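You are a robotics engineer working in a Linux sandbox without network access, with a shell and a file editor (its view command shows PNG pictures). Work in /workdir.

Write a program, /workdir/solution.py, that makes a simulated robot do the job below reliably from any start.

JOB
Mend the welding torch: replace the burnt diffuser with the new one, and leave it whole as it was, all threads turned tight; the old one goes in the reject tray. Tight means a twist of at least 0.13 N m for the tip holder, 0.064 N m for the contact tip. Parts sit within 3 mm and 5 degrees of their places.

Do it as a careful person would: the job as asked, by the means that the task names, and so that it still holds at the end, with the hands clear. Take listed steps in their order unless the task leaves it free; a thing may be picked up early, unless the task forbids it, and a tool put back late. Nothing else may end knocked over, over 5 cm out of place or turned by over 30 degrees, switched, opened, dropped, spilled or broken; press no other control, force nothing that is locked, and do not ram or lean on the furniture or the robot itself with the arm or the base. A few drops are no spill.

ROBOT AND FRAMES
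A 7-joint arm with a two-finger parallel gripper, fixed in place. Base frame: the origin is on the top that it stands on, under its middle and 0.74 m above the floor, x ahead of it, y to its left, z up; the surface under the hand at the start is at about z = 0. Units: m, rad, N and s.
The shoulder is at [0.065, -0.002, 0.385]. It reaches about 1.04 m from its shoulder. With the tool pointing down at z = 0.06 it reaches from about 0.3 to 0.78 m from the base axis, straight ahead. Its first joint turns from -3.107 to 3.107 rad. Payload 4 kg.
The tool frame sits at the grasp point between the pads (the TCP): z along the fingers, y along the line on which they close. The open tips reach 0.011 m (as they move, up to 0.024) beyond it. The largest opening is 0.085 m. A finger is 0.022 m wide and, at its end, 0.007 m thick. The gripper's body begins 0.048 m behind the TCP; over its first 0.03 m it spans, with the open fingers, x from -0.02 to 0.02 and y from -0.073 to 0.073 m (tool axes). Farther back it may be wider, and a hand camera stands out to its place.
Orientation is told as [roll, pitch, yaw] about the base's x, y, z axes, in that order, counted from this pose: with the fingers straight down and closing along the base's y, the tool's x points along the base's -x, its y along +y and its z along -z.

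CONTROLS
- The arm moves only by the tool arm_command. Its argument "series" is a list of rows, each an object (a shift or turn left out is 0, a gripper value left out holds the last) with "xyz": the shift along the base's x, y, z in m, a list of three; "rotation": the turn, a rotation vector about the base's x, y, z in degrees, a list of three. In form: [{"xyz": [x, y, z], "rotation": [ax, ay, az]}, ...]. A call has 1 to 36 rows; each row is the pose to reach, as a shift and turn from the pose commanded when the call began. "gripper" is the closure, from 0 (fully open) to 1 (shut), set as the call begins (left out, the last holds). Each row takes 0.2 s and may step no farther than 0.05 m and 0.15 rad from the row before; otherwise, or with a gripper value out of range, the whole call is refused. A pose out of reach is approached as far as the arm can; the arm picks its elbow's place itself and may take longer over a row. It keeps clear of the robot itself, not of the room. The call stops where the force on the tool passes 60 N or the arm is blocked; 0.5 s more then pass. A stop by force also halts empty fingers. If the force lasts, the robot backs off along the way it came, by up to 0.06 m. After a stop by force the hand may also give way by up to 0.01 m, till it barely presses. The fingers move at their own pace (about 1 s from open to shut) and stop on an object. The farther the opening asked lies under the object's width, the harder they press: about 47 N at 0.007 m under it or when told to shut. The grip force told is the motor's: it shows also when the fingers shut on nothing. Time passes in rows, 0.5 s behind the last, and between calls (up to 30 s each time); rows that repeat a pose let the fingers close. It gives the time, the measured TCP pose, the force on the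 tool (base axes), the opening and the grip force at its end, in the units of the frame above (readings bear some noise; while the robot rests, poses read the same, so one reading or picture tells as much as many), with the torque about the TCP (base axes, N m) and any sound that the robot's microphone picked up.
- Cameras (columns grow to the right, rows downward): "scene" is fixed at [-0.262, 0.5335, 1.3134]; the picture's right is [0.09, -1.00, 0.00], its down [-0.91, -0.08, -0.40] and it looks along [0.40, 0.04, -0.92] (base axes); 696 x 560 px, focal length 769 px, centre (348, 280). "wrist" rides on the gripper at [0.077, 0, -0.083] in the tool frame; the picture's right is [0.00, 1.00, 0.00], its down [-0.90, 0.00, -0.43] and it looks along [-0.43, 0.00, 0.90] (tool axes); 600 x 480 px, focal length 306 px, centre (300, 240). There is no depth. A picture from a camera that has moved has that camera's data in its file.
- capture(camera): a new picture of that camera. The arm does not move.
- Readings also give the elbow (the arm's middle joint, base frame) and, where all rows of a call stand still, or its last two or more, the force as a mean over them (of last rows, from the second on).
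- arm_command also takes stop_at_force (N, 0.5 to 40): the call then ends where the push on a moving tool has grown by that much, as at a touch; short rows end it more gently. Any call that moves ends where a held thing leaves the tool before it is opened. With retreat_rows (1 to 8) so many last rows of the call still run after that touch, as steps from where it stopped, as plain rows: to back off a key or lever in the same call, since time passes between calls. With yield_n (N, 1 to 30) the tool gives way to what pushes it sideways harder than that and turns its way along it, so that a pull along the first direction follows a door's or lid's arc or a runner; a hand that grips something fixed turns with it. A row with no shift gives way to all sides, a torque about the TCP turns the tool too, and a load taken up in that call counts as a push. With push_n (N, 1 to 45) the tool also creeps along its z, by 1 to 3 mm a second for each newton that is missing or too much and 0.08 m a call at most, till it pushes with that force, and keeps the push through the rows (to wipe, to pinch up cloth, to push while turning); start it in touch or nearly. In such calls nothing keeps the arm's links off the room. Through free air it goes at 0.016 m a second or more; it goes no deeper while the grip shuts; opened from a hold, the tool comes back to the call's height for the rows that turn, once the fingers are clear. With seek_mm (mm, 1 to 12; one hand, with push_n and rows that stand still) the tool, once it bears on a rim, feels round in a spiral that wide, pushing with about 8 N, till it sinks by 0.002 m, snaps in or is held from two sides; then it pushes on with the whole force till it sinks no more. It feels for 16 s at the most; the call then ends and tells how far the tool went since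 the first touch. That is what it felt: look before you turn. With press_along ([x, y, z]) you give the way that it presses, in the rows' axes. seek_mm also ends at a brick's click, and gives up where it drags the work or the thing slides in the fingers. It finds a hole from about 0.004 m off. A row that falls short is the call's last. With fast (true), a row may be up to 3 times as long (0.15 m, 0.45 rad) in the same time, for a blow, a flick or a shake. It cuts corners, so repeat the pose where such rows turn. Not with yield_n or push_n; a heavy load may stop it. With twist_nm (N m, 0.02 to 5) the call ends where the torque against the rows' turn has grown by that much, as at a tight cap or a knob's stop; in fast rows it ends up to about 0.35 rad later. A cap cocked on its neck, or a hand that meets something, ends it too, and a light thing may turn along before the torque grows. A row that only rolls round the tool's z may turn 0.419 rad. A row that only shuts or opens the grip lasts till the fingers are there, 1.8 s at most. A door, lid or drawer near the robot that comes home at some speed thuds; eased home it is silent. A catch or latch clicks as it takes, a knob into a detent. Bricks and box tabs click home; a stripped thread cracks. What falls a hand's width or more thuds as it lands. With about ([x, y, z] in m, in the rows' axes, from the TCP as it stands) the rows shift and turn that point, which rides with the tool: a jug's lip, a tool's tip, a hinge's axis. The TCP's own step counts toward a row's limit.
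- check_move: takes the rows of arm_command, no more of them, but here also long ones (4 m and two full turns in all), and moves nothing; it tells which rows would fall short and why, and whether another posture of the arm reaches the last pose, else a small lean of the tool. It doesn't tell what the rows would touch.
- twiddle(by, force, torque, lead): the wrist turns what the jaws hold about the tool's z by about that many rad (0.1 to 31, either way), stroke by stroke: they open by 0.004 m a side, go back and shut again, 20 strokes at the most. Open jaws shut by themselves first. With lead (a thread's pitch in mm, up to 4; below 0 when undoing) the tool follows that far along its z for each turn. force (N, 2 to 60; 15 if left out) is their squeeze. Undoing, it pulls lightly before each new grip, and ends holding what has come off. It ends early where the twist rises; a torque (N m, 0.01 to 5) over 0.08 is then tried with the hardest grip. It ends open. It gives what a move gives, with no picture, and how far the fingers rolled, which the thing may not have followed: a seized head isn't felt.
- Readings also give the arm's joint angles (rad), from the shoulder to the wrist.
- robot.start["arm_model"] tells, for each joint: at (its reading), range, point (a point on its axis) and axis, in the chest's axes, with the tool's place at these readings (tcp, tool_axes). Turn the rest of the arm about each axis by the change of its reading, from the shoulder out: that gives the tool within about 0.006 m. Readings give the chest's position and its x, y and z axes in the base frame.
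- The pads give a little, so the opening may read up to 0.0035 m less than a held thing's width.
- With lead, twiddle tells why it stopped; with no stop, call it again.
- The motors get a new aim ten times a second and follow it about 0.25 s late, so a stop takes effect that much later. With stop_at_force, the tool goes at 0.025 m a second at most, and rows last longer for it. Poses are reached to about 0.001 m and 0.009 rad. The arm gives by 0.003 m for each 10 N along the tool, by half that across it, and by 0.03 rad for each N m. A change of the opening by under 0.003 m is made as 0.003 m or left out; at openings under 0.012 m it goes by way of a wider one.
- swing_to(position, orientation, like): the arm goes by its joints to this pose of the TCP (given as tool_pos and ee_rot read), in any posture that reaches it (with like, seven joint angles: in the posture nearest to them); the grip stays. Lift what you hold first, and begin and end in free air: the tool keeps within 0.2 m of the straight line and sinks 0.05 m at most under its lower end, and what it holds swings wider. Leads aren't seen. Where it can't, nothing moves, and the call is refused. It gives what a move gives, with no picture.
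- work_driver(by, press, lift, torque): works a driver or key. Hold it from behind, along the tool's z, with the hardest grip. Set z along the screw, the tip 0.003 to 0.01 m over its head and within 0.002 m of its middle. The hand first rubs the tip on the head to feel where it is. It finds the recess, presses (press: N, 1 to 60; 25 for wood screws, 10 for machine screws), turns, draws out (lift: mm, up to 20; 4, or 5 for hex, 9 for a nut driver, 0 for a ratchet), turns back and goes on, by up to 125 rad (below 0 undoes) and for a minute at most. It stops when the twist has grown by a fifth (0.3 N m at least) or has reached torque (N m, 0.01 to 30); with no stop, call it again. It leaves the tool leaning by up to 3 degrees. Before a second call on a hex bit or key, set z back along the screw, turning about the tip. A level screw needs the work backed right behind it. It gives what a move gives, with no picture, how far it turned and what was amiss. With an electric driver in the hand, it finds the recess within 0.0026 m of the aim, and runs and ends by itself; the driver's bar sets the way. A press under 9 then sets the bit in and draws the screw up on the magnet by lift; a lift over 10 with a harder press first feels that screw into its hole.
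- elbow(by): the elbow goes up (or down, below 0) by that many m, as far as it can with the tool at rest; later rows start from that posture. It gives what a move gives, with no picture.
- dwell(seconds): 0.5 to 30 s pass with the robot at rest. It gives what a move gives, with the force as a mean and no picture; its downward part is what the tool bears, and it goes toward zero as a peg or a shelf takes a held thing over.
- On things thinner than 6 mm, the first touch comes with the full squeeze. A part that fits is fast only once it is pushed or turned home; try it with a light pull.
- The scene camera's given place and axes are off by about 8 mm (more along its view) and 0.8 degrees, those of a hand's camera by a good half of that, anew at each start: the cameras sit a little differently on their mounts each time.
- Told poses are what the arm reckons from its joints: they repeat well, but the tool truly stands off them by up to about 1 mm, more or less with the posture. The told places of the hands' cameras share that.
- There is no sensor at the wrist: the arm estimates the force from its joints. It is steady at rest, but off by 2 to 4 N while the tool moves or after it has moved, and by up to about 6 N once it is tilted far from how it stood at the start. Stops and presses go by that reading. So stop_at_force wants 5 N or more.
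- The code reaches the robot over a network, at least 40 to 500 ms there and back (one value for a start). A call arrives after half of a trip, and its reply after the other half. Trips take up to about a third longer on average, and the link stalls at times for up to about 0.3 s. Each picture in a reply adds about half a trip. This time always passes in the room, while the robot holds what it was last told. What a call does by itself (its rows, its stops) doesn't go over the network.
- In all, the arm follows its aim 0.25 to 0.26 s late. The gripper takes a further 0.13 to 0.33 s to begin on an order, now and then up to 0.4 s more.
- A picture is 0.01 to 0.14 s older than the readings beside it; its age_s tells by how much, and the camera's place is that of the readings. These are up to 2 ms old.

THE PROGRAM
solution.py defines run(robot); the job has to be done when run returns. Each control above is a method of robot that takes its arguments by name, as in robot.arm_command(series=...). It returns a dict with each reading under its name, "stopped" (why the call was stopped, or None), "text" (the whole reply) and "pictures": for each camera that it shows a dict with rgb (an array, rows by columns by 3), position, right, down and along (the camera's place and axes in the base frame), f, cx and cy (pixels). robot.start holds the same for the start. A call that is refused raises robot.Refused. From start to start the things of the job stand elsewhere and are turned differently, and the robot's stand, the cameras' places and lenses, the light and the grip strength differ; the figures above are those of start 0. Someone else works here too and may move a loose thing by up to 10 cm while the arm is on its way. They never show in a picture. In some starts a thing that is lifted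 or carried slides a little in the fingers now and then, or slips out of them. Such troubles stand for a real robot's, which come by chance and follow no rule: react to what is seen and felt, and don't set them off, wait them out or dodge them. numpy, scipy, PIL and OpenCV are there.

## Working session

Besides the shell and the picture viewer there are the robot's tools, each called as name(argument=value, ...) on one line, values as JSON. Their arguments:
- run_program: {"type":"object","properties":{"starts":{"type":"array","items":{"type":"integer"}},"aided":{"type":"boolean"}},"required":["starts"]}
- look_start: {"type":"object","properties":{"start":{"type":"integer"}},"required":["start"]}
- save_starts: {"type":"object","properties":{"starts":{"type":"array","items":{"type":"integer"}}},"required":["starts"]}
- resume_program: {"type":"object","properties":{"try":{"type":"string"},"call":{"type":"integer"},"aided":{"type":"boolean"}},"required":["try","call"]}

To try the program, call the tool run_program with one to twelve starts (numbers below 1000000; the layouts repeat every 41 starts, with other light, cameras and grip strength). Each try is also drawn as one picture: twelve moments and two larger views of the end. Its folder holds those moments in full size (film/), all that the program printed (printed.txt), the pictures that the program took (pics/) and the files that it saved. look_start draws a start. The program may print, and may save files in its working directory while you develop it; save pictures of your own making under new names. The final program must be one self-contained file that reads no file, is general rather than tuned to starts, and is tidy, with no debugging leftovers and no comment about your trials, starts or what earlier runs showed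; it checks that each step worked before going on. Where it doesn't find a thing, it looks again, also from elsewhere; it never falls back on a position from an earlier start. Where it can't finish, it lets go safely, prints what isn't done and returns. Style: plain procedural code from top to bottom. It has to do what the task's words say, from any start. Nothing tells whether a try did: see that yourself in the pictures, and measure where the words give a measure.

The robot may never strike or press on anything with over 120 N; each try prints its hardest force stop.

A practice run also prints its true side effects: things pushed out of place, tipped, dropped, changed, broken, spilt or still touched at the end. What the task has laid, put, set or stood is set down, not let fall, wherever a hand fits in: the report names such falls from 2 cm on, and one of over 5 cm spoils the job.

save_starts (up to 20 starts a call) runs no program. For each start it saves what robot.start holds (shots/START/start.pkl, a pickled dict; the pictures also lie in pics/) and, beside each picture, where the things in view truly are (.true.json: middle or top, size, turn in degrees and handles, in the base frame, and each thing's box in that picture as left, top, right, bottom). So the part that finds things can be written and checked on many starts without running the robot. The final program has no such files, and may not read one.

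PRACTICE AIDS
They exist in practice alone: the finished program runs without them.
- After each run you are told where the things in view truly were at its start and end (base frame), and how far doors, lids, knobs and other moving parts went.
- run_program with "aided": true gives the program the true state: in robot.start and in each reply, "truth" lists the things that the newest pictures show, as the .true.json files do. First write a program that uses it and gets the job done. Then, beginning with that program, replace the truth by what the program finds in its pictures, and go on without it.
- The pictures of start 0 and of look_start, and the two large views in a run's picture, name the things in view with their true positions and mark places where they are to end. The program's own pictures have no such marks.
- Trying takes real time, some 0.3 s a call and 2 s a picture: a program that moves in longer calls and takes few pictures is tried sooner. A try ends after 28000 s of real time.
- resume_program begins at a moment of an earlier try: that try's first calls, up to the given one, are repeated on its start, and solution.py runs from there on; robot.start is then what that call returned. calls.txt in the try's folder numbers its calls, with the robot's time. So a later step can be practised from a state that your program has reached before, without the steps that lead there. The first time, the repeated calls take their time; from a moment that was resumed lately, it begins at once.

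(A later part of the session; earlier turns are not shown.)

run_program(starts=[15,16,17,18,19,20,22,24,34,25], aided=true)

```text
start 15: the program ran to its end; ended at 3264 s after 6070 calls; force stops 0; side effects: none; picture: runs/023_start15/film.png
truly, at the start (base frame, m): new diffuser middle [0.374, 0.234, 0.009], turned -72.0 degrees; contact tip middle [0.42, 0.17, 0.161], turned -180.0 degrees; torch nozzle middle [0.42, 0.17, 0.133], turned 180.0 degrees; scrap top [0.67, 0.18, 0.004], turned 180.0 degrees
truly, at the end (base frame, m): insulating ring middle [0.42, 0.17, 0.109], turned -180.0 degrees; new diffuser middle [0.421, 0.371, 0.01], turned 90.0 degrees; tip holder middle [0.292, 0.063, 0.01], turned 58.0 degrees; contact tip middle [0.31, 0.054, 0.007], turned 58.0 degrees; torch nozzle middle [0.501, 0.27, 0.043], turned -174.0 degrees; burnt diffuser middle [0.65, 0.174, 0.013], turned 177.0 degrees; scrap top [0.672, 0.181, 0.004], turned 180.0 degrees; torch leaflet middle [0.398, -0.053, 0.133], turned -180.0 degrees; reject tray middle [0.672, 0.181, 0.015], turned 180.0 degrees; peg block middle [0.25, 0.23, 0.01], turned 180.0 degrees; tip block middle [0.21, 0.13, 0.007], turned 180.0 degrees
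through (it fell short).
[2696] Setback: the arm did not get through (it fell short).
[2791] Setback: the arm did not get through (it fell short).
[2958] Setback: the arm did not get through (it fell short).
[2960] Setback: the arm did not get through (it fell short).
[3127] Setback: the arm did not get through (it fell short).
[3129] Setback: the arm did not get through (it fell short).
[3224] Setback: the arm did not get through (it fell short).
[3319] Setback: the arm did not get through (it fell short).
[3486] Setback: the arm did not get through (it fell short).
[3488] Setback: the arm did not get through (it fell short).
[3583] Setback: the arm did not get through (it fell short).
[3678] Setback: the arm did not get through (it fell short).
[3773] Setback: the arm did not get through (it fell short).
[3868] Setback: the arm did not get through (it fell short).
[3963] Setback: the arm did not get through (it fell short).
[4058] Setback: the arm did not get through (it fell short).
[4146] Setback: the arm did not get through (it fell short).
[4241] Setback: the arm did not get through (it fell short).
[4312] Setback: the arm did not get through (it fell short).
[4406] Setback: the arm did not get through (it fell short).
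[4500] Setback: the arm did not get through (it fell short).
[4588] Setback: the arm did not get through (it fell short).
[4682] Setback: the arm did not get through (it fell short).
[4776] Setback: the arm did not get through (it fell short).
[4870] Setback: the arm did not get through (it fell short).
[4958] Setback: the arm did not get through (it fell short).
[5052] Setback: the arm did not get through (it fell short).
[5140] Setback: the arm did not get through (it fell short).
[5234] Setback: the arm did not get through (it fell short).
[5322] Setback: the arm did not get through (it fell short).
[5410] Setback: the arm did not get through (it fell short).
[5504] Setback: the arm did not get through (it fell short).
[5598] Setback: the arm did not get through (it fell short).
[5692] Setback: the arm did not get through (it fell short).
[5786] Setback: the arm did not get through (it fell short).
[5880] Setback: the arm did not get through (it fell short).
[5974] Setback: the arm did not get through (it fell short).
[6068] Setback: the arm did not get through (it fell short).
[6070] burn:179+32 tip :249 FAIL it kept going wrong new :615 FAIL it kept going wrong nozz:2458 FAIL it kept going wrong burn:4243 FAIL it kept going wrong

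start 16: the program ran to its end; ended at 5184 s after 7260 calls; force stops 0; side effects: none; picture: runs/023_start16/film.png
truly, at the start (base frame, m): new diffuser middle [0.432, 0.148, 0.009], turned -64.0 degrees; contact tip middle [0.52, 0.12, 0.161], turned -180.0 degrees; torch nozzle middle [0.52, 0.12, 0.133], turned 180.0 degrees; scrap top [0.77, 0.13, 0.004], turned 180.0 degrees
truly, at the end (base frame, m): insulating ring middle [0.52, 0.12, 0.109], turned -180.0 degrees; new diffuser middle [0.46, 0.0, 0.009], turned 13.0 degrees; tip holder middle [0.38, 0.28, 0.011], turned -169.0 degrees; contact tip middle [0.38, 0.28, 0.032], turned -169.0 degrees; torch nozzle middle [0.52, 0.26, 0.043], turned 44.0 degrees; burnt diffuser middle [0.744, 0.125, 0.013], turned 48.0 degrees; scrap top [0.772, 0.13, 0.004], turned 180.0 degrees; reject tray middle [0.772, 0.13, 0.015], turned 180.0 degrees; torch leaflet middle [0.478, -0.159, 0.133], turned -168.0 degrees; peg block middle [0.35, 0.18, 0.01], turned 180.0 degrees; tip block middle [0.31, 0.08, 0.007], turned 180.0 degrees
ack: the arm did not get through (it fell short).
[4342] Setback: the arm did not get through (it fell short).
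[4430] Setback: the arm did not get through (it fell short).
[4518] Setback: the arm did not get through (it fell short).
[4606] Setback: the arm did not get through (it fell short).
[4701] Setback: the arm did not get through (it fell short).
[4796] Setback: the arm did not get through (it fell short).
[4891] Setback: the arm did not get through (it fell short).
[4979] Setback: the arm did not get through (it fell short).
[5067] Setback: the arm did not get through (it fell short).
[5155] Setback: the arm did not get through (it fell short).
[5243] Setback: the arm did not get through (it fell short).
[5338] Setback: the arm did not get through (it fell short).
[5433] Setback: the arm did not get through (it fell short).
[5528] Setback: the arm did not get through (it fell short).
[5616] Setback: the arm did not get through (it fell short).
[5711] Setback: the arm did not get through (it fell short).
[5806] Setback: the arm did not get through (it fell short).
[5875] Setback: the arm did not get through (it fell short).
[5944] Setback: the arm did not get through (it fell short).
[6013] Setback: the arm did not get through (it fell short).
[6088] Setback: the arm did not get through (it fell short).
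[6163] Setback: the arm did not get through (it fell short).
[6232] Setback: the arm did not get through (it fell short).
[6307] Setback: the arm did not get through (it fell short).
[6376] Setback: the arm did not get through (it fell short).
[6451] Setback: the arm did not get through (it fell short).
[6526] Setback: the arm did not get through (it fell short).
[6601] Setback: the arm did not get through (it fell short).
[6676] Setback: the arm did not get through (it fell short).
[6751] Setback: the arm did not get through (it fell short).
[6820] Setback: the arm did not get through (it fell short).
[6889] Setback: the arm did not get through (it fell short).
[6958] Setback: the arm did not get through (it fell short).
[7033] Setback: the arm did not get through (it fell short).
[7108] Setback: the arm did not get through (it fell short).
[7183] Setback: the arm did not get through (it fell short).
[7258] Setback: the arm did not get through (it fell short).
[7260] tip :108+84 nozz:218+59 new :327+6 burn:374+77 new :470 FAIL it kept going wrong tip :2252 FAIL it kept going wrong nozz:3996 FAIL it kept going wrong burn:5808 FAIL it kept going wrong

start 17: the program ran to its end; ended at 1422 s after 679 calls; force stops 0; side effects: tn burnt was dropped, not set down; picture: runs/023_start17/film.png
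truly, at the start (base frame, m): new diffuser middle [0.34, 0.226, 0.009], turned -30.0 degrees; contact tip middle [0.47, 0.22, 0.161], turned -180.0 degrees; torch nozzle middle [0.47, 0.22, 0.133], turned 180.0 degrees; scrap top [0.72, 0.23, 0.004], turned 180.0 degrees
truly, at the end (base frame, m): insulating ring middle [0.47, 0.22, 0.109], turned -180.0 degrees; new diffuser middle [0.39, 0.46, 0.009], turned -111.0 degrees; tip holder middle [0.35, 0.161, 0.011], turned -47.0 degrees; contact tip middle [0.35, 0.161, 0.032], turned -47.0 degrees; torch nozzle middle [0.51, 0.36, 0.043], turned 85.0 degrees; burnt diffuser middle [0.703, 0.225, 0.013], turned 42.0 degrees; scrap top [0.724, 0.232, 0.004], turned -178.0 degrees; reject tray middle [0.724, 0.232, 0.015], turned -178.0 degrees; torch leaflet middle [0.595, 0.014, 0.133], turned -170.0 degrees; peg block middle [0.3, 0.28, 0.01], turned 180.0 degrees
[162] Setback: there is no room for the hand round the burnt diffuser.
[173] Setback: there is no room for the hand round the burnt diffuser.
[679] tip :89+33 burn:137+54 nozz:230+33 new :289+57 tip :372+57 nozz:455+88 new :569+33 burn:627+33

start 18: the program ran to its end; ended at 1681 s after 1262 calls; force stops 0; side effects: tn burnt was dropped, not set down; picture: runs/023_start18/film.png
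truly, at the start (base frame, m): new diffuser middle [0.558, 0.145, 0.009], turned -116.0 degrees; contact tip middle [0.47, 0.22, 0.161], turned -180.0 degrees; torch nozzle middle [0.47, 0.22, 0.133], turned 180.0 degrees; scrap top [0.72, 0.23, 0.004], turned 180.0 degrees; torch leaflet middle [0.527, -0.065, 0.133], turned 167.0 degrees
truly, at the end (base frame, m): insulating ring middle [0.47, 0.22, 0.109], turned -180.0 degrees; tip holder middle [0.53, 0.339, 0.011], turned 140.0 degrees; contact tip middle [0.53, 0.339, 0.032], turned 140.0 degrees; torch nozzle middle [0.376, 0.409, 0.043], turned 108.0 degrees; reject tray middle [0.725, 0.23, 0.015], turned 180.0 degrees; peg block middle [0.3, 0.28, 0.01], turned 180.0 degrees; tip block middle [0.26, 0.18, 0.007], turned 180.0 degrees; torch leaflet middle [0.527, -0.065, 0.133], turned 167.0 degrees
[336] Setback: the nozzle slipped out of the fingers.
[650] Setback: there is no room for the hand round the burnt diffuser.
[744] Setback: there is no room for the hand round the new diffuser.
[763] Setback: there is no room for the hand round the new diffuser.
[782] Setback: there is no room for the hand round the new diffuser.
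[801] Setback: there is no room for the hand round the new diffuser.
[820] Setback: there is no room for the hand round the new diffuser.
[839] Setback: there is no room for the hand round the new diffuser.
[858] Setback: there is no room for the hand round the new diffuser.
[877] Setback: there is no room for the hand round the new diffuser.
[896] Setback: there is no room for the hand round the new diffuser.
[915] Setback: there is no room for the hand round the new diffuser.
[934] Setback: there is no room for the hand round the new diffuser.
[953] Setback: there is no room for the hand round the new diffuser.
[972] Setback: there is no room for the hand round the new diffuser.
[991] Setback: there is no room for the hand round the new diffuser.
[1010] Setback: there is no room for the hand round the new diffuser.
[1029] Setback: there is no room for the hand round the new diffuser.
[1048] Setback: there is no room for the hand round the new diffuser.
[1067] Setback: there is no room for the hand round the new diffuser.
[1086] Setback: there is no room for the hand round the new diffuser.
[1105] Setback: there is no room for the hand round the new diffuser.
[1262] tip :199+42 new :267+6 nozz:299 FAIL the nozzle was not found burn:585+87 new :711 FAIL it kept going wrong burn:1127+33 tip :1198+57

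start 19: the program ran to its end; ended at 6115 s after 7333 calls; force stops 0; side effects: pressed on wall back with the arm or base; picture: runs/023_start19/film.png
truly, at the start (base frame, m): new diffuser middle [0.424, -0.023, 0.009], turned -5.0 degrees; tip holder middle [0.42, 0.07, 0.14], turned -180.0 degrees; contact tip middle [0.42, 0.07, 0.161], turned -180.0 degrees; torch nozzle middle [0.42, 0.07, 0.133], turned 180.0 degrees; scrap top [0.67, 0.08, 0.004], turned 180.0 degrees; reject tray middle [0.67, 0.08, 0.015], turned 180.0 degrees; torch leaflet middle [0.543, -0.244, 0.133], turned -176.0 degrees
truly, at the end (base frame, m): insulating ring middle [0.42, 0.07, 0.109], turned -180.0 degrees; new diffuser middle [0.4, 0.21, 0.009], turned -3.0 degrees; contact tip middle [0.28, 0.27, 0.032], turned -159.0 degrees; torch nozzle middle [0.616, -0.05, 0.043], turned -129.0 degrees; burnt diffuser middle [0.652, 0.077, 0.013], turned 180.0 degrees; scrap top [0.671, 0.08, 0.004], turned 180.0 degrees; torch leaflet middle [0.543, -0.244, 0.133], turned -176.0 degrees; tip block middle [0.207, 0.029, 0.007], turned -179.0 degrees; peg block middle [0.25, 0.13, 0.01], turned 180.0 degrees; reject tray middle [0.671, 0.08, 0.015], turned 180.0 degrees
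ack: the arm did not get through (it fell short).
[6804] Setback: the arm did not get through (it fell short).
[6898] Setback: the arm did not get through (it fell short).
[6992] Setback: the arm did not get through (it fell short).
[7097] Setback: the arm did not get through (stopped in row 14: the arm was blocked (upper arm on something outside); the commanded pose is now the measured one).
[7099] Setback: the arm did not get through (stopped in row 3: the arm was blocked (upper arm on something outside); the commanded pose is now the measured one).
[7101] Setback: the arm did not get through (stopped in row 3: the arm was blocked (upper arm on something outside); the commanded pose is now the measured one).
[7103] Setback: the arm did not get through (stopped in row 5: the arm was blocked (upper arm on something outside); the commanded pose is now the measured one).
[7209] Setback: the arm did not get through (stopped in row 14: the arm was blocked (upper arm on something outside); the commanded pose is now the measured one).
[7211] Setback: the arm did not get through (stopped in row 5: the arm was blocked (upper arm on something outside); the commanded pose is now the measured one).
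[7213] Setback: the arm did not get through (stopped in row 5: the arm was blocked (upper arm on something outside); the commanded pose is now the measured one).
[7319] Setback: the arm did not get through (stopped in row 14: the arm was blocked (upper arm on something outside); the commanded pose is now the measured one).
[7321] Setback: the arm did not get through (stopped in row 2: the arm was blocked (upper arm on something outside); the commanded pose is now the measured one).
[7323] Setback: the arm did not get through (stopped in row 2: the arm was blocked (upper arm on something outside); the commanded pose is now the measured one).
[7325] Setback: the arm did not get through (stopped in row 2: the arm was blocked (upper arm on something outside); the commanded pose is now the measured one).
[7327] Setback: the arm did not get through (stopped in row 2: the arm was blocked (upper arm on something outside); the commanded pose is now the measured one).
[7329] Setback: the arm did not get through (stopped in row 2: the arm was blocked (upper arm on something outside); the commanded pose is now the measured one).
[7333] burn:240+32 nozz:310 FAIL it kept going wrong new :3430 FAIL it kept going wrong tip :5869 FAIL it kept going wrong burn:6360 FAIL it kept going wrong

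start 20: the program ran to its end; ended at 1987 s after 1183 calls; force stops 0; side effects: none; picture: runs/023_start20/film.png
truly, at the start (base frame, m): new diffuser middle [0.315, 0.394, 0.009], turned -136.0 degrees; contact tip middle [0.37, 0.27, 0.161], turned -180.0 degrees; torch nozzle middle [0.37, 0.27, 0.133], turned 180.0 degrees; scrap top [0.62, 0.28, 0.004], turned 180.0 degrees; torch leaflet middle [0.42, 0.056, 0.133], turned 176.0 degrees
truly, at the end (base frame, m): insulating ring middle [0.37, 0.27, 0.109], turned 180.0 degrees; new diffuser middle [0.31, 0.391, 0.009], turned -13.0 degrees; tip holder middle [0.29, 0.531, 0.011], turned 96.0 degrees; contact tip middle [0.29, 0.531, 0.032], turned 96.0 degrees; torch nozzle middle [0.27, 0.249, 0.043], turned -157.0 degrees; burnt diffuser middle [0.608, 0.272, 0.013], turned 88.0 degrees; scrap top [0.626, 0.28, 0.004], turned 180.0 degrees; reject tray middle [0.626, 0.28, 0.015], turned 180.0 degrees; torch leaflet middle [0.42, 0.056, 0.133], turned 176.0 degrees; peg block middle [0.2, 0.33, 0.01], turned 180.0 degrees
[176] Setback: the fingers missed the tip holder.
[193] Setback: the fingers missed the tip holder.
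[204] Setback: there is no room for the hand round the tip holder.
[248] Setback: the fingers missed the tip holder.
[292] Setback: the fingers missed the tip holder.
[357] Setback: there is no room for the hand round the tip holder.
[401] Setback: the fingers missed the tip holder.
[508] Setback: the fingers missed the tip holder.
[554] Setback: the fingers missed the tip holder.
[1183] tip :145+504 new :675+6 burn:723+33 nozz:794+58 tip :878+57 new :1006+33 nozz:1065+42 burn:1132+32

start 22: the program ran to its end; ended at 4748 s after 7627 calls; force stops 0; side effects: none; picture: runs/023_start22/film.png
truly, at the start (base frame, m): new diffuser middle [0.434, 0.379, 0.009], turned 35.0 degrees; contact tip middle [0.42, 0.22, 0.161], turned -180.0 degrees; torch nozzle middle [0.42, 0.22, 0.133], turned 180.0 degrees; scrap top [0.67, 0.23, 0.004], turned 180.0 degrees; peg block middle [0.25, 0.28, 0.01], turned 180.0 degrees; tip block middle [0.21, 0.18, 0.007], turned 180.0 degrees
truly, at the end (base frame, m): insulating ring middle [0.42, 0.22, 0.109], turned -180.0 degrees; new diffuser middle [0.424, 0.15, 0.01], turned 10.0 degrees; tip holder middle [0.141, 0.34, 0.011], turned 107.0 degrees; contact tip middle [0.141, 0.34, 0.032], turned 107.0 degrees; torch nozzle middle [0.281, 0.381, 0.043], turned 107.0 degrees; burnt diffuser middle [0.652, 0.223, 0.013], turned 79.0 degrees; scrap top [0.671, 0.23, 0.004], turned 180.0 degrees; torch leaflet middle [0.471, 0.016, 0.133], turned -175.0 degrees; peg block middle [0.25, 0.28, 0.01], turned 180.0 degrees; reject tray middle [0.671, 0.23, 0.015], turned 180.0 degrees; tip block middle [0.21, 0.18, 0.007], turned 180.0 degrees
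ack: the arm did not get through (it fell short).
[4434] Setback: the arm did not get through (it fell short).
[4522] Setback: the arm did not get through (it fell short).
[4610] Setback: the arm did not get through (it fell short).
[4698] Setback: the arm did not get through (it fell short).
[4786] Setback: the arm did not get through (it fell short).
[4874] Setback: the arm did not get through (it fell short).
[4962] Setback: the arm did not get through (it fell short).
[5050] Setback: the arm did not get through (it fell short).
[5138] Setback: the arm did not get through (it fell short).
[5226] Setback: the arm did not get through (it fell short).
[5314] Setback: the arm did not get through (it fell short).
[5402] Setback: the arm did not get through (it fell short).
[5490] Setback: the arm did not get through (it fell short).
[5578] Setback: the arm did not get through (it fell short).
[5666] Setback: the arm did not get through (it fell short).
[5754] Setback: the arm did not get through (it fell short).
[5842] Setback: the arm did not get through (it fell short).
[5905] Setback: the arm did not get through (it fell short).
[5993] Setback: the arm did not get through (it fell short).
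[6081] Setback: the arm did not get through (it fell short).
[6175] Setback: the arm did not get through (it fell short).
[6263] Setback: the arm did not get through (it fell short).
[6357] Setback: the arm did not get through (it fell short).
[6451] Setback: the arm did not get through (it fell short).
[6545] Setback: the arm did not get through (it fell short).
[6633] Setback: the arm did not get through (it fell short).
[6727] Setback: the arm did not get through (it fell short).
[6821] Setback: the arm did not get through (it fell short).
[6909] Setback: the arm did not get through (it fell short).
[7003] Setback: the arm did not get through (it fell short).
[7091] Setback: the arm did not get through (it fell short).
[7179] Setback: the arm did not get through (it fell short).
[7267] Setback: the arm did not get through (it fell short).
[7355] Setback: the arm did not get through (it fell short).
[7443] Setback: the arm did not get through (it fell short).
[7531] Setback: the arm did not get through (it fell short).
[7625] Setback: the arm did not get through (it fell short).
[7627] nozz:172+43 new :241+6 burn:288+33 tip :359+85 nozz:470 FAIL it kept going wrong burn:2327 FAIL it kept going wrong tip :4141 FAIL it kept going wrong new :5844 FAIL it kept going wrong

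start 24: the program ran to its end; ended at 3310 s after 5443 calls; force stops 0; side effects: none; picture: runs/023_start24/film.png
truly, at the start (base frame, m): new diffuser middle [0.289, 0.374, 0.009], turned -105.0 degrees; contact tip middle [0.28, 0.52, 0.161], turned -90.0 degrees; torch nozzle middle [0.28, 0.52, 0.133], turned -90.0 degrees; scrap top [0.27, 0.77, 0.004], turned -90.0 degrees; torch leaflet middle [0.553, 0.539, 0.133], turned -107.0 degrees; tip block middle [0.32, 0.31, 0.007], turned -90.0 degrees; peg block middle [0.22, 0.35, 0.01], turned -90.0 degrees
truly, at the end (base frame, m): insulating ring middle [0.28, 0.52, 0.109], turned -90.0 degrees; new diffuser middle [0.345, 0.527, 0.009], turned -113.0 degrees; tip holder middle [0.019, 0.5, 0.011], turned -71.0 degrees; contact tip middle [0.019, 0.5, 0.032], turned -71.0 degrees; torch nozzle middle [0.328, 0.431, 0.043], turned -109.0 degrees; burnt diffuser middle [0.34, 0.401, 0.009], turned -102.0 degrees; scrap top [0.27, 0.77, 0.004], turned -90.0 degrees; peg block middle [0.22, 0.35, 0.01], turned -90.0 degrees; torch leaflet middle [0.553, 0.539, 0.133], turned -107.0 degrees; tip block middle [0.32, 0.31, 0.007], turned -90.0 degrees; reject tray middle [0.27, 0.77, 0.015], turned -90.0 degrees
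 through (it fell short).
[3206] Setback: the arm did not get through (it fell short).
[3208] Setback: the arm did not get through (it fell short).
[3210] Setback: the arm did not get through (it fell short).
[3212] Setback: the arm did not get through (it fell short).
[3300] Setback: the arm did not get through (it fell short).
[3302] Setback: the arm did not get through (it fell short).
[3390] Setback: the arm did not get through (it fell short).
[3392] Setback: the arm did not get through (it fell short).
[3612] Setback: the arm did not get through (it fell short).
[3614] Setback: the arm did not get through (it fell short).
[3616] Setback: the arm did not get through (it fell short).
[3618] Setback: the arm did not get through (it fell short).
[3620] Setback: the arm did not get through (it fell short).
[3622] Setback: the arm did not get through (it fell short).
[3624] Setback: the arm did not get through (it fell short).
[3626] Setback: the arm did not get through (it fell short).
[3628] Setback: the arm did not get through (it fell short).
[3867] Setback: the arm did not get through (it fell short).
[3936] Setback: the arm did not get through (it fell short).
[4031] Setback: the arm did not get through (it fell short).
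[4126] Setback: the arm did not get through (it fell short).
[4221] Setback: the arm did not get through (it fell short).
[4316] Setback: the arm did not get through (it fell short).
[4411] Setback: the arm did not get through (it fell short).
[4499] Setback: the arm did not get through (it fell short).
[4501] Setback: the arm did not get through (it fell short).
[4596] Setback: the arm did not get through (it fell short).
[4691] Setback: the arm did not get through (it fell short).
[4786] Setback: the arm did not get through (it fell short).
[4881] Setback: the arm did not get through (it fell short).
[4969] Setback: the arm did not get through (it fell short).
[4971] Setback: the arm did not get through (it fell short).
[5059] Setback: the arm did not get through (it fell short).
[5061] Setback: the arm did not get through (it fell short).
[5156] Setback: the arm did not get through (it fell short).
[5251] Setback: the arm did not get through (it fell short).
[5346] Setback: the arm did not get through (it fell short).
[5441] Setback: the arm did not get through (it fell short).
[5443] new :84+6 tip :116 FAIL it kept going wrong nozz:1155 FAIL it kept going wrong burn:2964 FAIL it kept going wrong new :3870 FAIL it kept going wrong

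start 34: the program ran to its end; ended at 2065 s after 1188 calls; force stops 0; side effects: tn diffuser on the floor; picture: runs/023_start34/film.png
truly, at the start (base frame, m): new diffuser middle [0.452, -0.237, 0.019], turned -79.0 degrees; contact tip middle [0.417, -0.247, 0.161], turned 135.0 degrees; torch nozzle middle [0.417, -0.247, 0.133], turned 135.0 degrees; scrap top [0.601, -0.417, 0.004], turned 135.0 degrees
truly, at the end (base frame, m): insulating ring middle [0.417, -0.247, 0.109], turned 135.0 degrees; tip holder middle [0.422, -0.251, 0.019], turned 102.0 degrees; contact tip middle [0.442, -0.247, 0.019], turned 102.0 degrees; torch nozzle middle [0.669, -0.603, 0.014], turned 145.0 degrees; burnt diffuser middle [0.594, -0.416, 0.013], turned -114.0 degrees; scrap top [0.614, -0.431, 0.004], turned 134.0 degrees; reject tray middle [0.614, -0.431, 0.015], turned 134.0 degrees; torch leaflet middle [0.19, -0.421, 0.133], turned 133.0 degrees; peg block middle [0.339, -0.085, 0.01], turned 135.0 degrees
[384] Setback: there is no room for the hand round the nozzle.
[395] Setback: there is no room for the hand round the nozzle.
[406] Setback: there is no room for the hand round the nozzle.
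[417] Setback: there is no room for the hand round the nozzle.
[428] Setback: there is no room for the hand round the nozzle.
[439] Setback: there is no room for the hand round the nozzle.
[450] Setback: there is no room for the hand round the nozzle.
[461] Setback: there is no room for the hand round the nozzle.
[472] Setback: there is no room for the hand round the nozzle.
[483] Setback: there is no room for the hand round the nozzle.
[494] Setback: there is no room for the hand round the nozzle.
[505] Setback: there is no room for the hand round the nozzle.
[516] Setback: there is no room for the hand round the nozzle.
[527] Setback: there is no room for the hand round the nozzle.
[538] Setback: there is no room for the hand round the nozzle.
[549] Setback: there is no room for the hand round the nozzle.
[560] Setback: there is no room for the hand round the nozzle.
[571] Setback: there is no room for the hand round the nozzle.
[600] Setback: there is no room for the hand round the nozzle.
[611] Setback: there is no room for the hand round the nozzle.
[941] Setback: the tip holder slipped out of the fingers.
[1098] Setback: the fingers missed the burnt diffuser.
[1188] burn:289+32 nozz:359 FAIL it kept going wrong new :659 FAIL the new diffuser was not found tip :890 FAIL the tip holder was not found burn:1136+33

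start 25: the program ran to its end; ended at 1814 s after 1248 calls; force stops 0; side effects: tn burnt was dropped, not set down; picture: runs/023_start25/film.png
truly, at the start (base frame, m): new diffuser middle [0.011, 0.631, 0.009], turned -122.0 degrees; contact tip middle [0.18, 0.52, 0.161], turned -90.0 degrees; torch nozzle middle [0.18, 0.52, 0.133], turned -90.0 degrees; scrap top [0.17, 0.77, 0.004], turned -90.0 degrees; peg block middle [0.12, 0.35, 0.01], turned -90.0 degrees
truly, at the end (base frame, m): insulating ring middle [0.18, 0.52, 0.109], turned -90.0 degrees; new diffuser middle [0.02, 0.341, 0.009], turned -173.0 degrees; tip holder middle [0.041, 0.5, 0.011], turned -117.0 degrees; contact tip middle [0.041, 0.5, 0.032], turned -117.0 degrees; torch nozzle middle [0.221, 0.398, 0.043], turned 160.0 degrees; burnt diffuser middle [0.2, 0.633, 0.019], turned -81.0 degrees; scrap top [0.17, 0.77, 0.004], turned -90.0 degrees; peg block middle [0.12, 0.35, 0.01], turned -90.0 degrees; tip block middle [0.223, 0.308, 0.007], turned -91.0 degrees; torch leaflet middle [0.436, 0.407, 0.133], turned -90.0 degrees; reject tray middle [0.17, 0.77, 0.015], turned -90.0 degrees
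ack: the arm did not get through (it fell short).
[1091] Setback: the arm did not get through (it fell short).
[1093] Setback: the arm did not get through (it fell short).
[1095] Setback: the arm did not get through (it fell short).
[1097] Setback: the arm did not get through (it fell short).
[1099] Setback: the arm did not get through (it fell short).
[1101] Setback: the arm did not get through (it fell short).
[1103] Setback: the arm did not get through (it fell short).
[1105] Setback: the arm did not get through (it fell short).
[1107] Setback: the arm did not get through (it fell short).
[1109] Setback: the arm did not get through (it fell short).
[1111] Setback: the arm did not get through (it fell short).
[1113] Setback: the arm did not get through (it fell short).
[1115] Setback: the arm did not get through (it fell short).
[1117] Setback: the arm did not get through (it fell short).
[1119] Setback: the arm did not get through (it fell short).
[1121] Setback: the arm did not get through (it fell short).
[1123] Setback: the arm did not get through (it fell short).
[1206] Setback: the arm did not get through (it fell short).
[1208] Setback: the arm did not get through (it fell short).
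[1210] Setback: the arm did not get through (it fell short).
[1212] Setback: the arm did not get through (it fell short).
[1214] Setback: the arm did not get through (it fell short).
[1216] Setback: the arm did not get through (it fell short).
[1218] Setback: the arm did not get through (it fell short).
[1220] Setback: the arm did not get through (it fell short).
[1222] Setback: the arm did not get through (it fell short).
[1224] Setback: the arm did not get through (it fell short).
[1226] Setback: the arm did not get through (it fell short).
[1228] Setback: the arm did not get through (it fell short).
[1230] Setback: the arm did not get through (it fell short).
[1232] Setback: the arm did not get through (it fell short).
[1234] Setback: the arm did not get through (it fell short).
[1236] Setback: the arm did not get through (it fell short).
[1238] Setback: the arm did not get through (it fell short).
[1240] Setback: the arm did not get through (it fell short).
[1242] Setback: the arm did not get through (it fell short).
[1244] Setback: the arm did not get through (it fell short).
[1248] burn:74 FAIL the burnt diffuser was not found new :332+33 nozz:391+58 tip :714+88 nozz:828 FAIL it kept going wrong new :1011 FAIL it kept going wrong tip :1127 FAIL it kept going wrong
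```

```bash
cd /workdir && ls && wc -l src/*.py && cat mk.sh tr.sh devwrap.py x3.py x2.py
```

```text
__pycache__
devlib.py
devwrap.py
dv.py
ed.py
exp.py
main.py
mk.sh
mont.py
mounts014.pkl
pics
runs
sheet.py
shots
solution.py
src
start0
survey.py
t1.py
t10.py
t11.py
t12.py
t13.py
t14.py
t15.py
t16.py
t17.py
t18.py
t19.py
t2.py
t20.py
t21.py
t22.py
t3.py
t4.py
t5.py
t6.py
t7.py
t8.py
t9.py
tr.sh
v
x1.py
x2.py
x3.py
   22 src/00_head.py
   92 src/10_shapes.py
   50 src/20_camera.py
   54 src/30_rings.py
   58 src/40_colours.py
   92 src/45_things.py
  182 src/50_arm.py
  190 src/60_find.py
  235 src/70_handle.py
  183 src/80_torch.py
   61 src/90_run.py
 1219 total
#!/bin/sh
# mk.sh [final | testfile]
cd /workdir
if [ "$1" = final ]; then cat src/*.py | grep -v 'job\["robot"\].note(' > solution.py; else cat src/*.py devwrap.py $1 > solution.py; fi
python -m py_compile solution.py
#!/bin/sh
# tr.sh run from to
sed -n "/^$2 /,/^$3 /p" runs/$1/trace.txt | grep -v -E "arm_takes|look$|# measure" | sed -E 's/^([0-9]+) [^ ]*\/([^/ ]+\/[^/ ]+)/\1 \2/; s/ ELBOW[-0-9.]+//; s/; the commanded pose[^|H]*//; s/ \| (contact tip|peg block|tip block|torch leaflet|reject tray|insulating ring) \[[^]]*\] y[-0-9]+ t[0-9None]+//g; s/\.0([],])/\1/g' | cut -c1-${4:-190}


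# ======== development wrapper
_run = run
class _Spy:
    def __init__(s, robot):
        s.r=robot; s.start=robot.start; s.Refused=robot.Refused; s.f=open('trace.txt','w'); s.n=0; s.pics=[]; s.j=open('jobs.pkl','wb'); s.known={}
    def note(s,*a):
        s.f.write('   # '+' '.join(str(np.round(x,4)) if isinstance(x,(float,np.ndarray)) else str(x) for x in a)+'\n'); s.f.flush()
    def __getattr__(s,k):
        import inspect,pickle
        def call(**kw):
            if 'survey' in job and 'sv' not in s.__dict__:
                s.sv=pickle.dump([{a:(b.astype('uint8') if a=='rgb' else b) for a,b in x.items() if a!='masks'} for x in job['survey']],open('survey.pkl','wb'))
            pickle.dump((s.n,{a:(b if a!='reply' else {c:d for c,d in b.items() if c!='pictures'}) for a,b in job.items() if a not in('robot','survey')}),s.j); s.j.flush()
            r=getattr(s.r,k)(**kw); s.n+=1
            st=[f.function for f in inspect.stack()[1:] if f.function not in('command','glide','move','run','_run','persist','<module>') and f.filename==inspect.stack()[0].filename]
            o=f"{s.n} {'/'.join(st[::-1])}"
            if 'tool_pos' in r:
                o+=f" t{r['t']:.0f} p{r['tool_pos']} r{np.round(r['ee_rot'],2).tolist()} w{r['grip_width']} g{r['grasp_force']:.0f} F{np.round(r.get('mean force',r.get('force')),0).tolist()}".replace(', ',',')
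                if 'elbow' in r:
                    wr=np.array(r['tool_pos'])-0.31*(Rotation.from_euler('xyz',r['ee_rot']).as_matrix()*[-1,1,-1])[:,2]
                    side=(np.array(r['elbow'])-SHOULDER)@turned(azimuth(wr))[:,1]
                    if abs(side)>0.04: o+=f" ELBOW{side:.2f}"
                if 'heard' in r['text']: o+=' '+[l for l in r['text'].split('\n') if 'heard' in l][0]
                if k=='twiddle': o+=f" rolled {r.get('fingers rolled')}"
            if r['stopped']: o+=' STOP '+r['stopped'][:110]
            for t in r.get('truth') or []:
                if t['name']=='scrap' or 'centre' not in t: continue
                key=np.r_[t['centre'],t.get('tilt',0)/2000]
                if t['name'] not in s.known or np.abs(key-s.known[t['name']]).max()>0.0006 or k=='twiddle' and 'tip' in t['name'] and 'block' not in t['name']:
                    s.known[t['name']]=key
                    o+=f" | {t['name']} {t['centre']} y{t['yaw']:.0f} t{t.get('tilt')}".replace(', ',',') if not (job.get('held') and job['held']['name'] in t['name'].replace('contact tip','tip holder')) else ''
                if job.get('held') and t['name']==job['held']['name'].replace('nozzle','torch nozzle') and 'tool_pos' in r:
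                    R=Rotation.from_euler('xyz',r['ee_rot']).as_matrix()*[-1,1,-1]
                    o+=f" HAND{np.round(R.T@(np.array(t['centre'])-r['tool_pos'])*1e3).astype(int).tolist()}t{t.get('tilt')}".replace(' ','').replace('HAND',' HAND')
            s.f.write(o+'\n'); s.f.flush()
            if k=='capture':
                p=dict(r['pictures'][kw['camera']]); p.pop('rgb')
                s.pics.append(dict(n=s.n,where=st[::-1],pic=p,cam=kw['camera'],truth=r.get('truth'),mount=job['mount'],pose=job['pose'],axes=job['axes'],width=job['width'],things=dict(job['things']),held=job['held']))
                pickle.dump(s.pics,open('pics.pkl','wb'))
            return r
        return call
def run(robot):
    import builtins,traceback
    spy=_Spy(robot)
    globals()['print']=lambda *a: (spy.note('PRINT',*a),builtins.print(f'[{spy.n}]',*a))
    try: (TEST if 'TEST' in globals() else _run)(spy)
    except Exception as e:
        spy.note(traceback.format_exc()); builtins.print(f'[{spy.n}] CRASH',repr(e)[:200])

def restore(robot,run,n):
    import pickle
    f=open(f'/workdir/runs/{run}/jobs.pkl','rb')
    while True:
        k,d=pickle.load(f)
        if k==n: break
    job.clear(); job.update(d); job['robot']=robot
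    if __import__('os').path.exists(f'/workdir/runs/{run}/survey.pkl'): job['survey']=[{**x,'rgb':np.float32(x['rgb'])} for x in pickle.load(open(f'/workdir/runs/{run}/survey.pkl','rb'))]

def TEST(robot):
    job.clear()
    job.update({"robot": robot, "mount": np.zeros(6), "held": None, "things": {}, "parts": {}, "last seen": {}, "walls": [], "failed": []})
    note(robot.start)
    for step,name,_ in STEPS[:3]: persist(step,name)
    rng=np.random.default_rng(int(abs(robot.start['pictures']['scene']['position'][0])*1e6))
    T=job['things']['torch']; names=list(PARTS); out=[]
    def fetch(name):
        if name=='burnt diffuser':
            if not get_off_torch(name): lift(name,find(name))
        elif not get_off_torch(name): pick_up(name)
    order=[n for k in range(2) for n in rng.permutation(names)]
    for name in map(str,order):
        if name not in names: continue
        n0=robot.n
        try:
            persist(fetch,name)
            a=rng.uniform(0,6.28); d=rng.uniform(0.03,0.12)
            if name=='burnt diffuser': a=T[2]+rng.normal(0,0.25); d=rng.uniform(0.03,0.24)
            p=upright(T[:2]+d*np.array([np.cos(a),np.sin(a)]),seat_pose(name)[2]+PARTS[name]['clear'])
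            while clearance([p],moving_points(),obstacles())<0.01: p[2]+=0.02
            try: travel(p)
            except Setback: pass
            job['held']=None; job['last seen'][name]=job['pose'][:3]; set_fingers(job['width']+0.01); robot.note('DROP',name); n0=robot.n
            persist(fetch,name)
            out.append(f'{name[:4]}:{n0}+{robot.n-n0}')
            def put(name):
                if not job['held']: fetch(name)
                if name=='burnt diffuser': discard()
                else: park()
            persist(put,name)
        except Unfinished as e:
            out.append(f'{name[:4]}:{n0} FAIL {e}'); names.remove(name); stand_down()
    print(*out)

def TEST(robot):
    restore(robot,'018_start25',94)
    note(robot.start)
    print(robot.start['elbow'],robot.start['joint angles'])
    for by in (0.2,0.03,0.01):
        a=robot.elbow(by=by); print(a['t'],a['elbow'],a['joint angles'],a['tool_pos'],a['stopped'])
```

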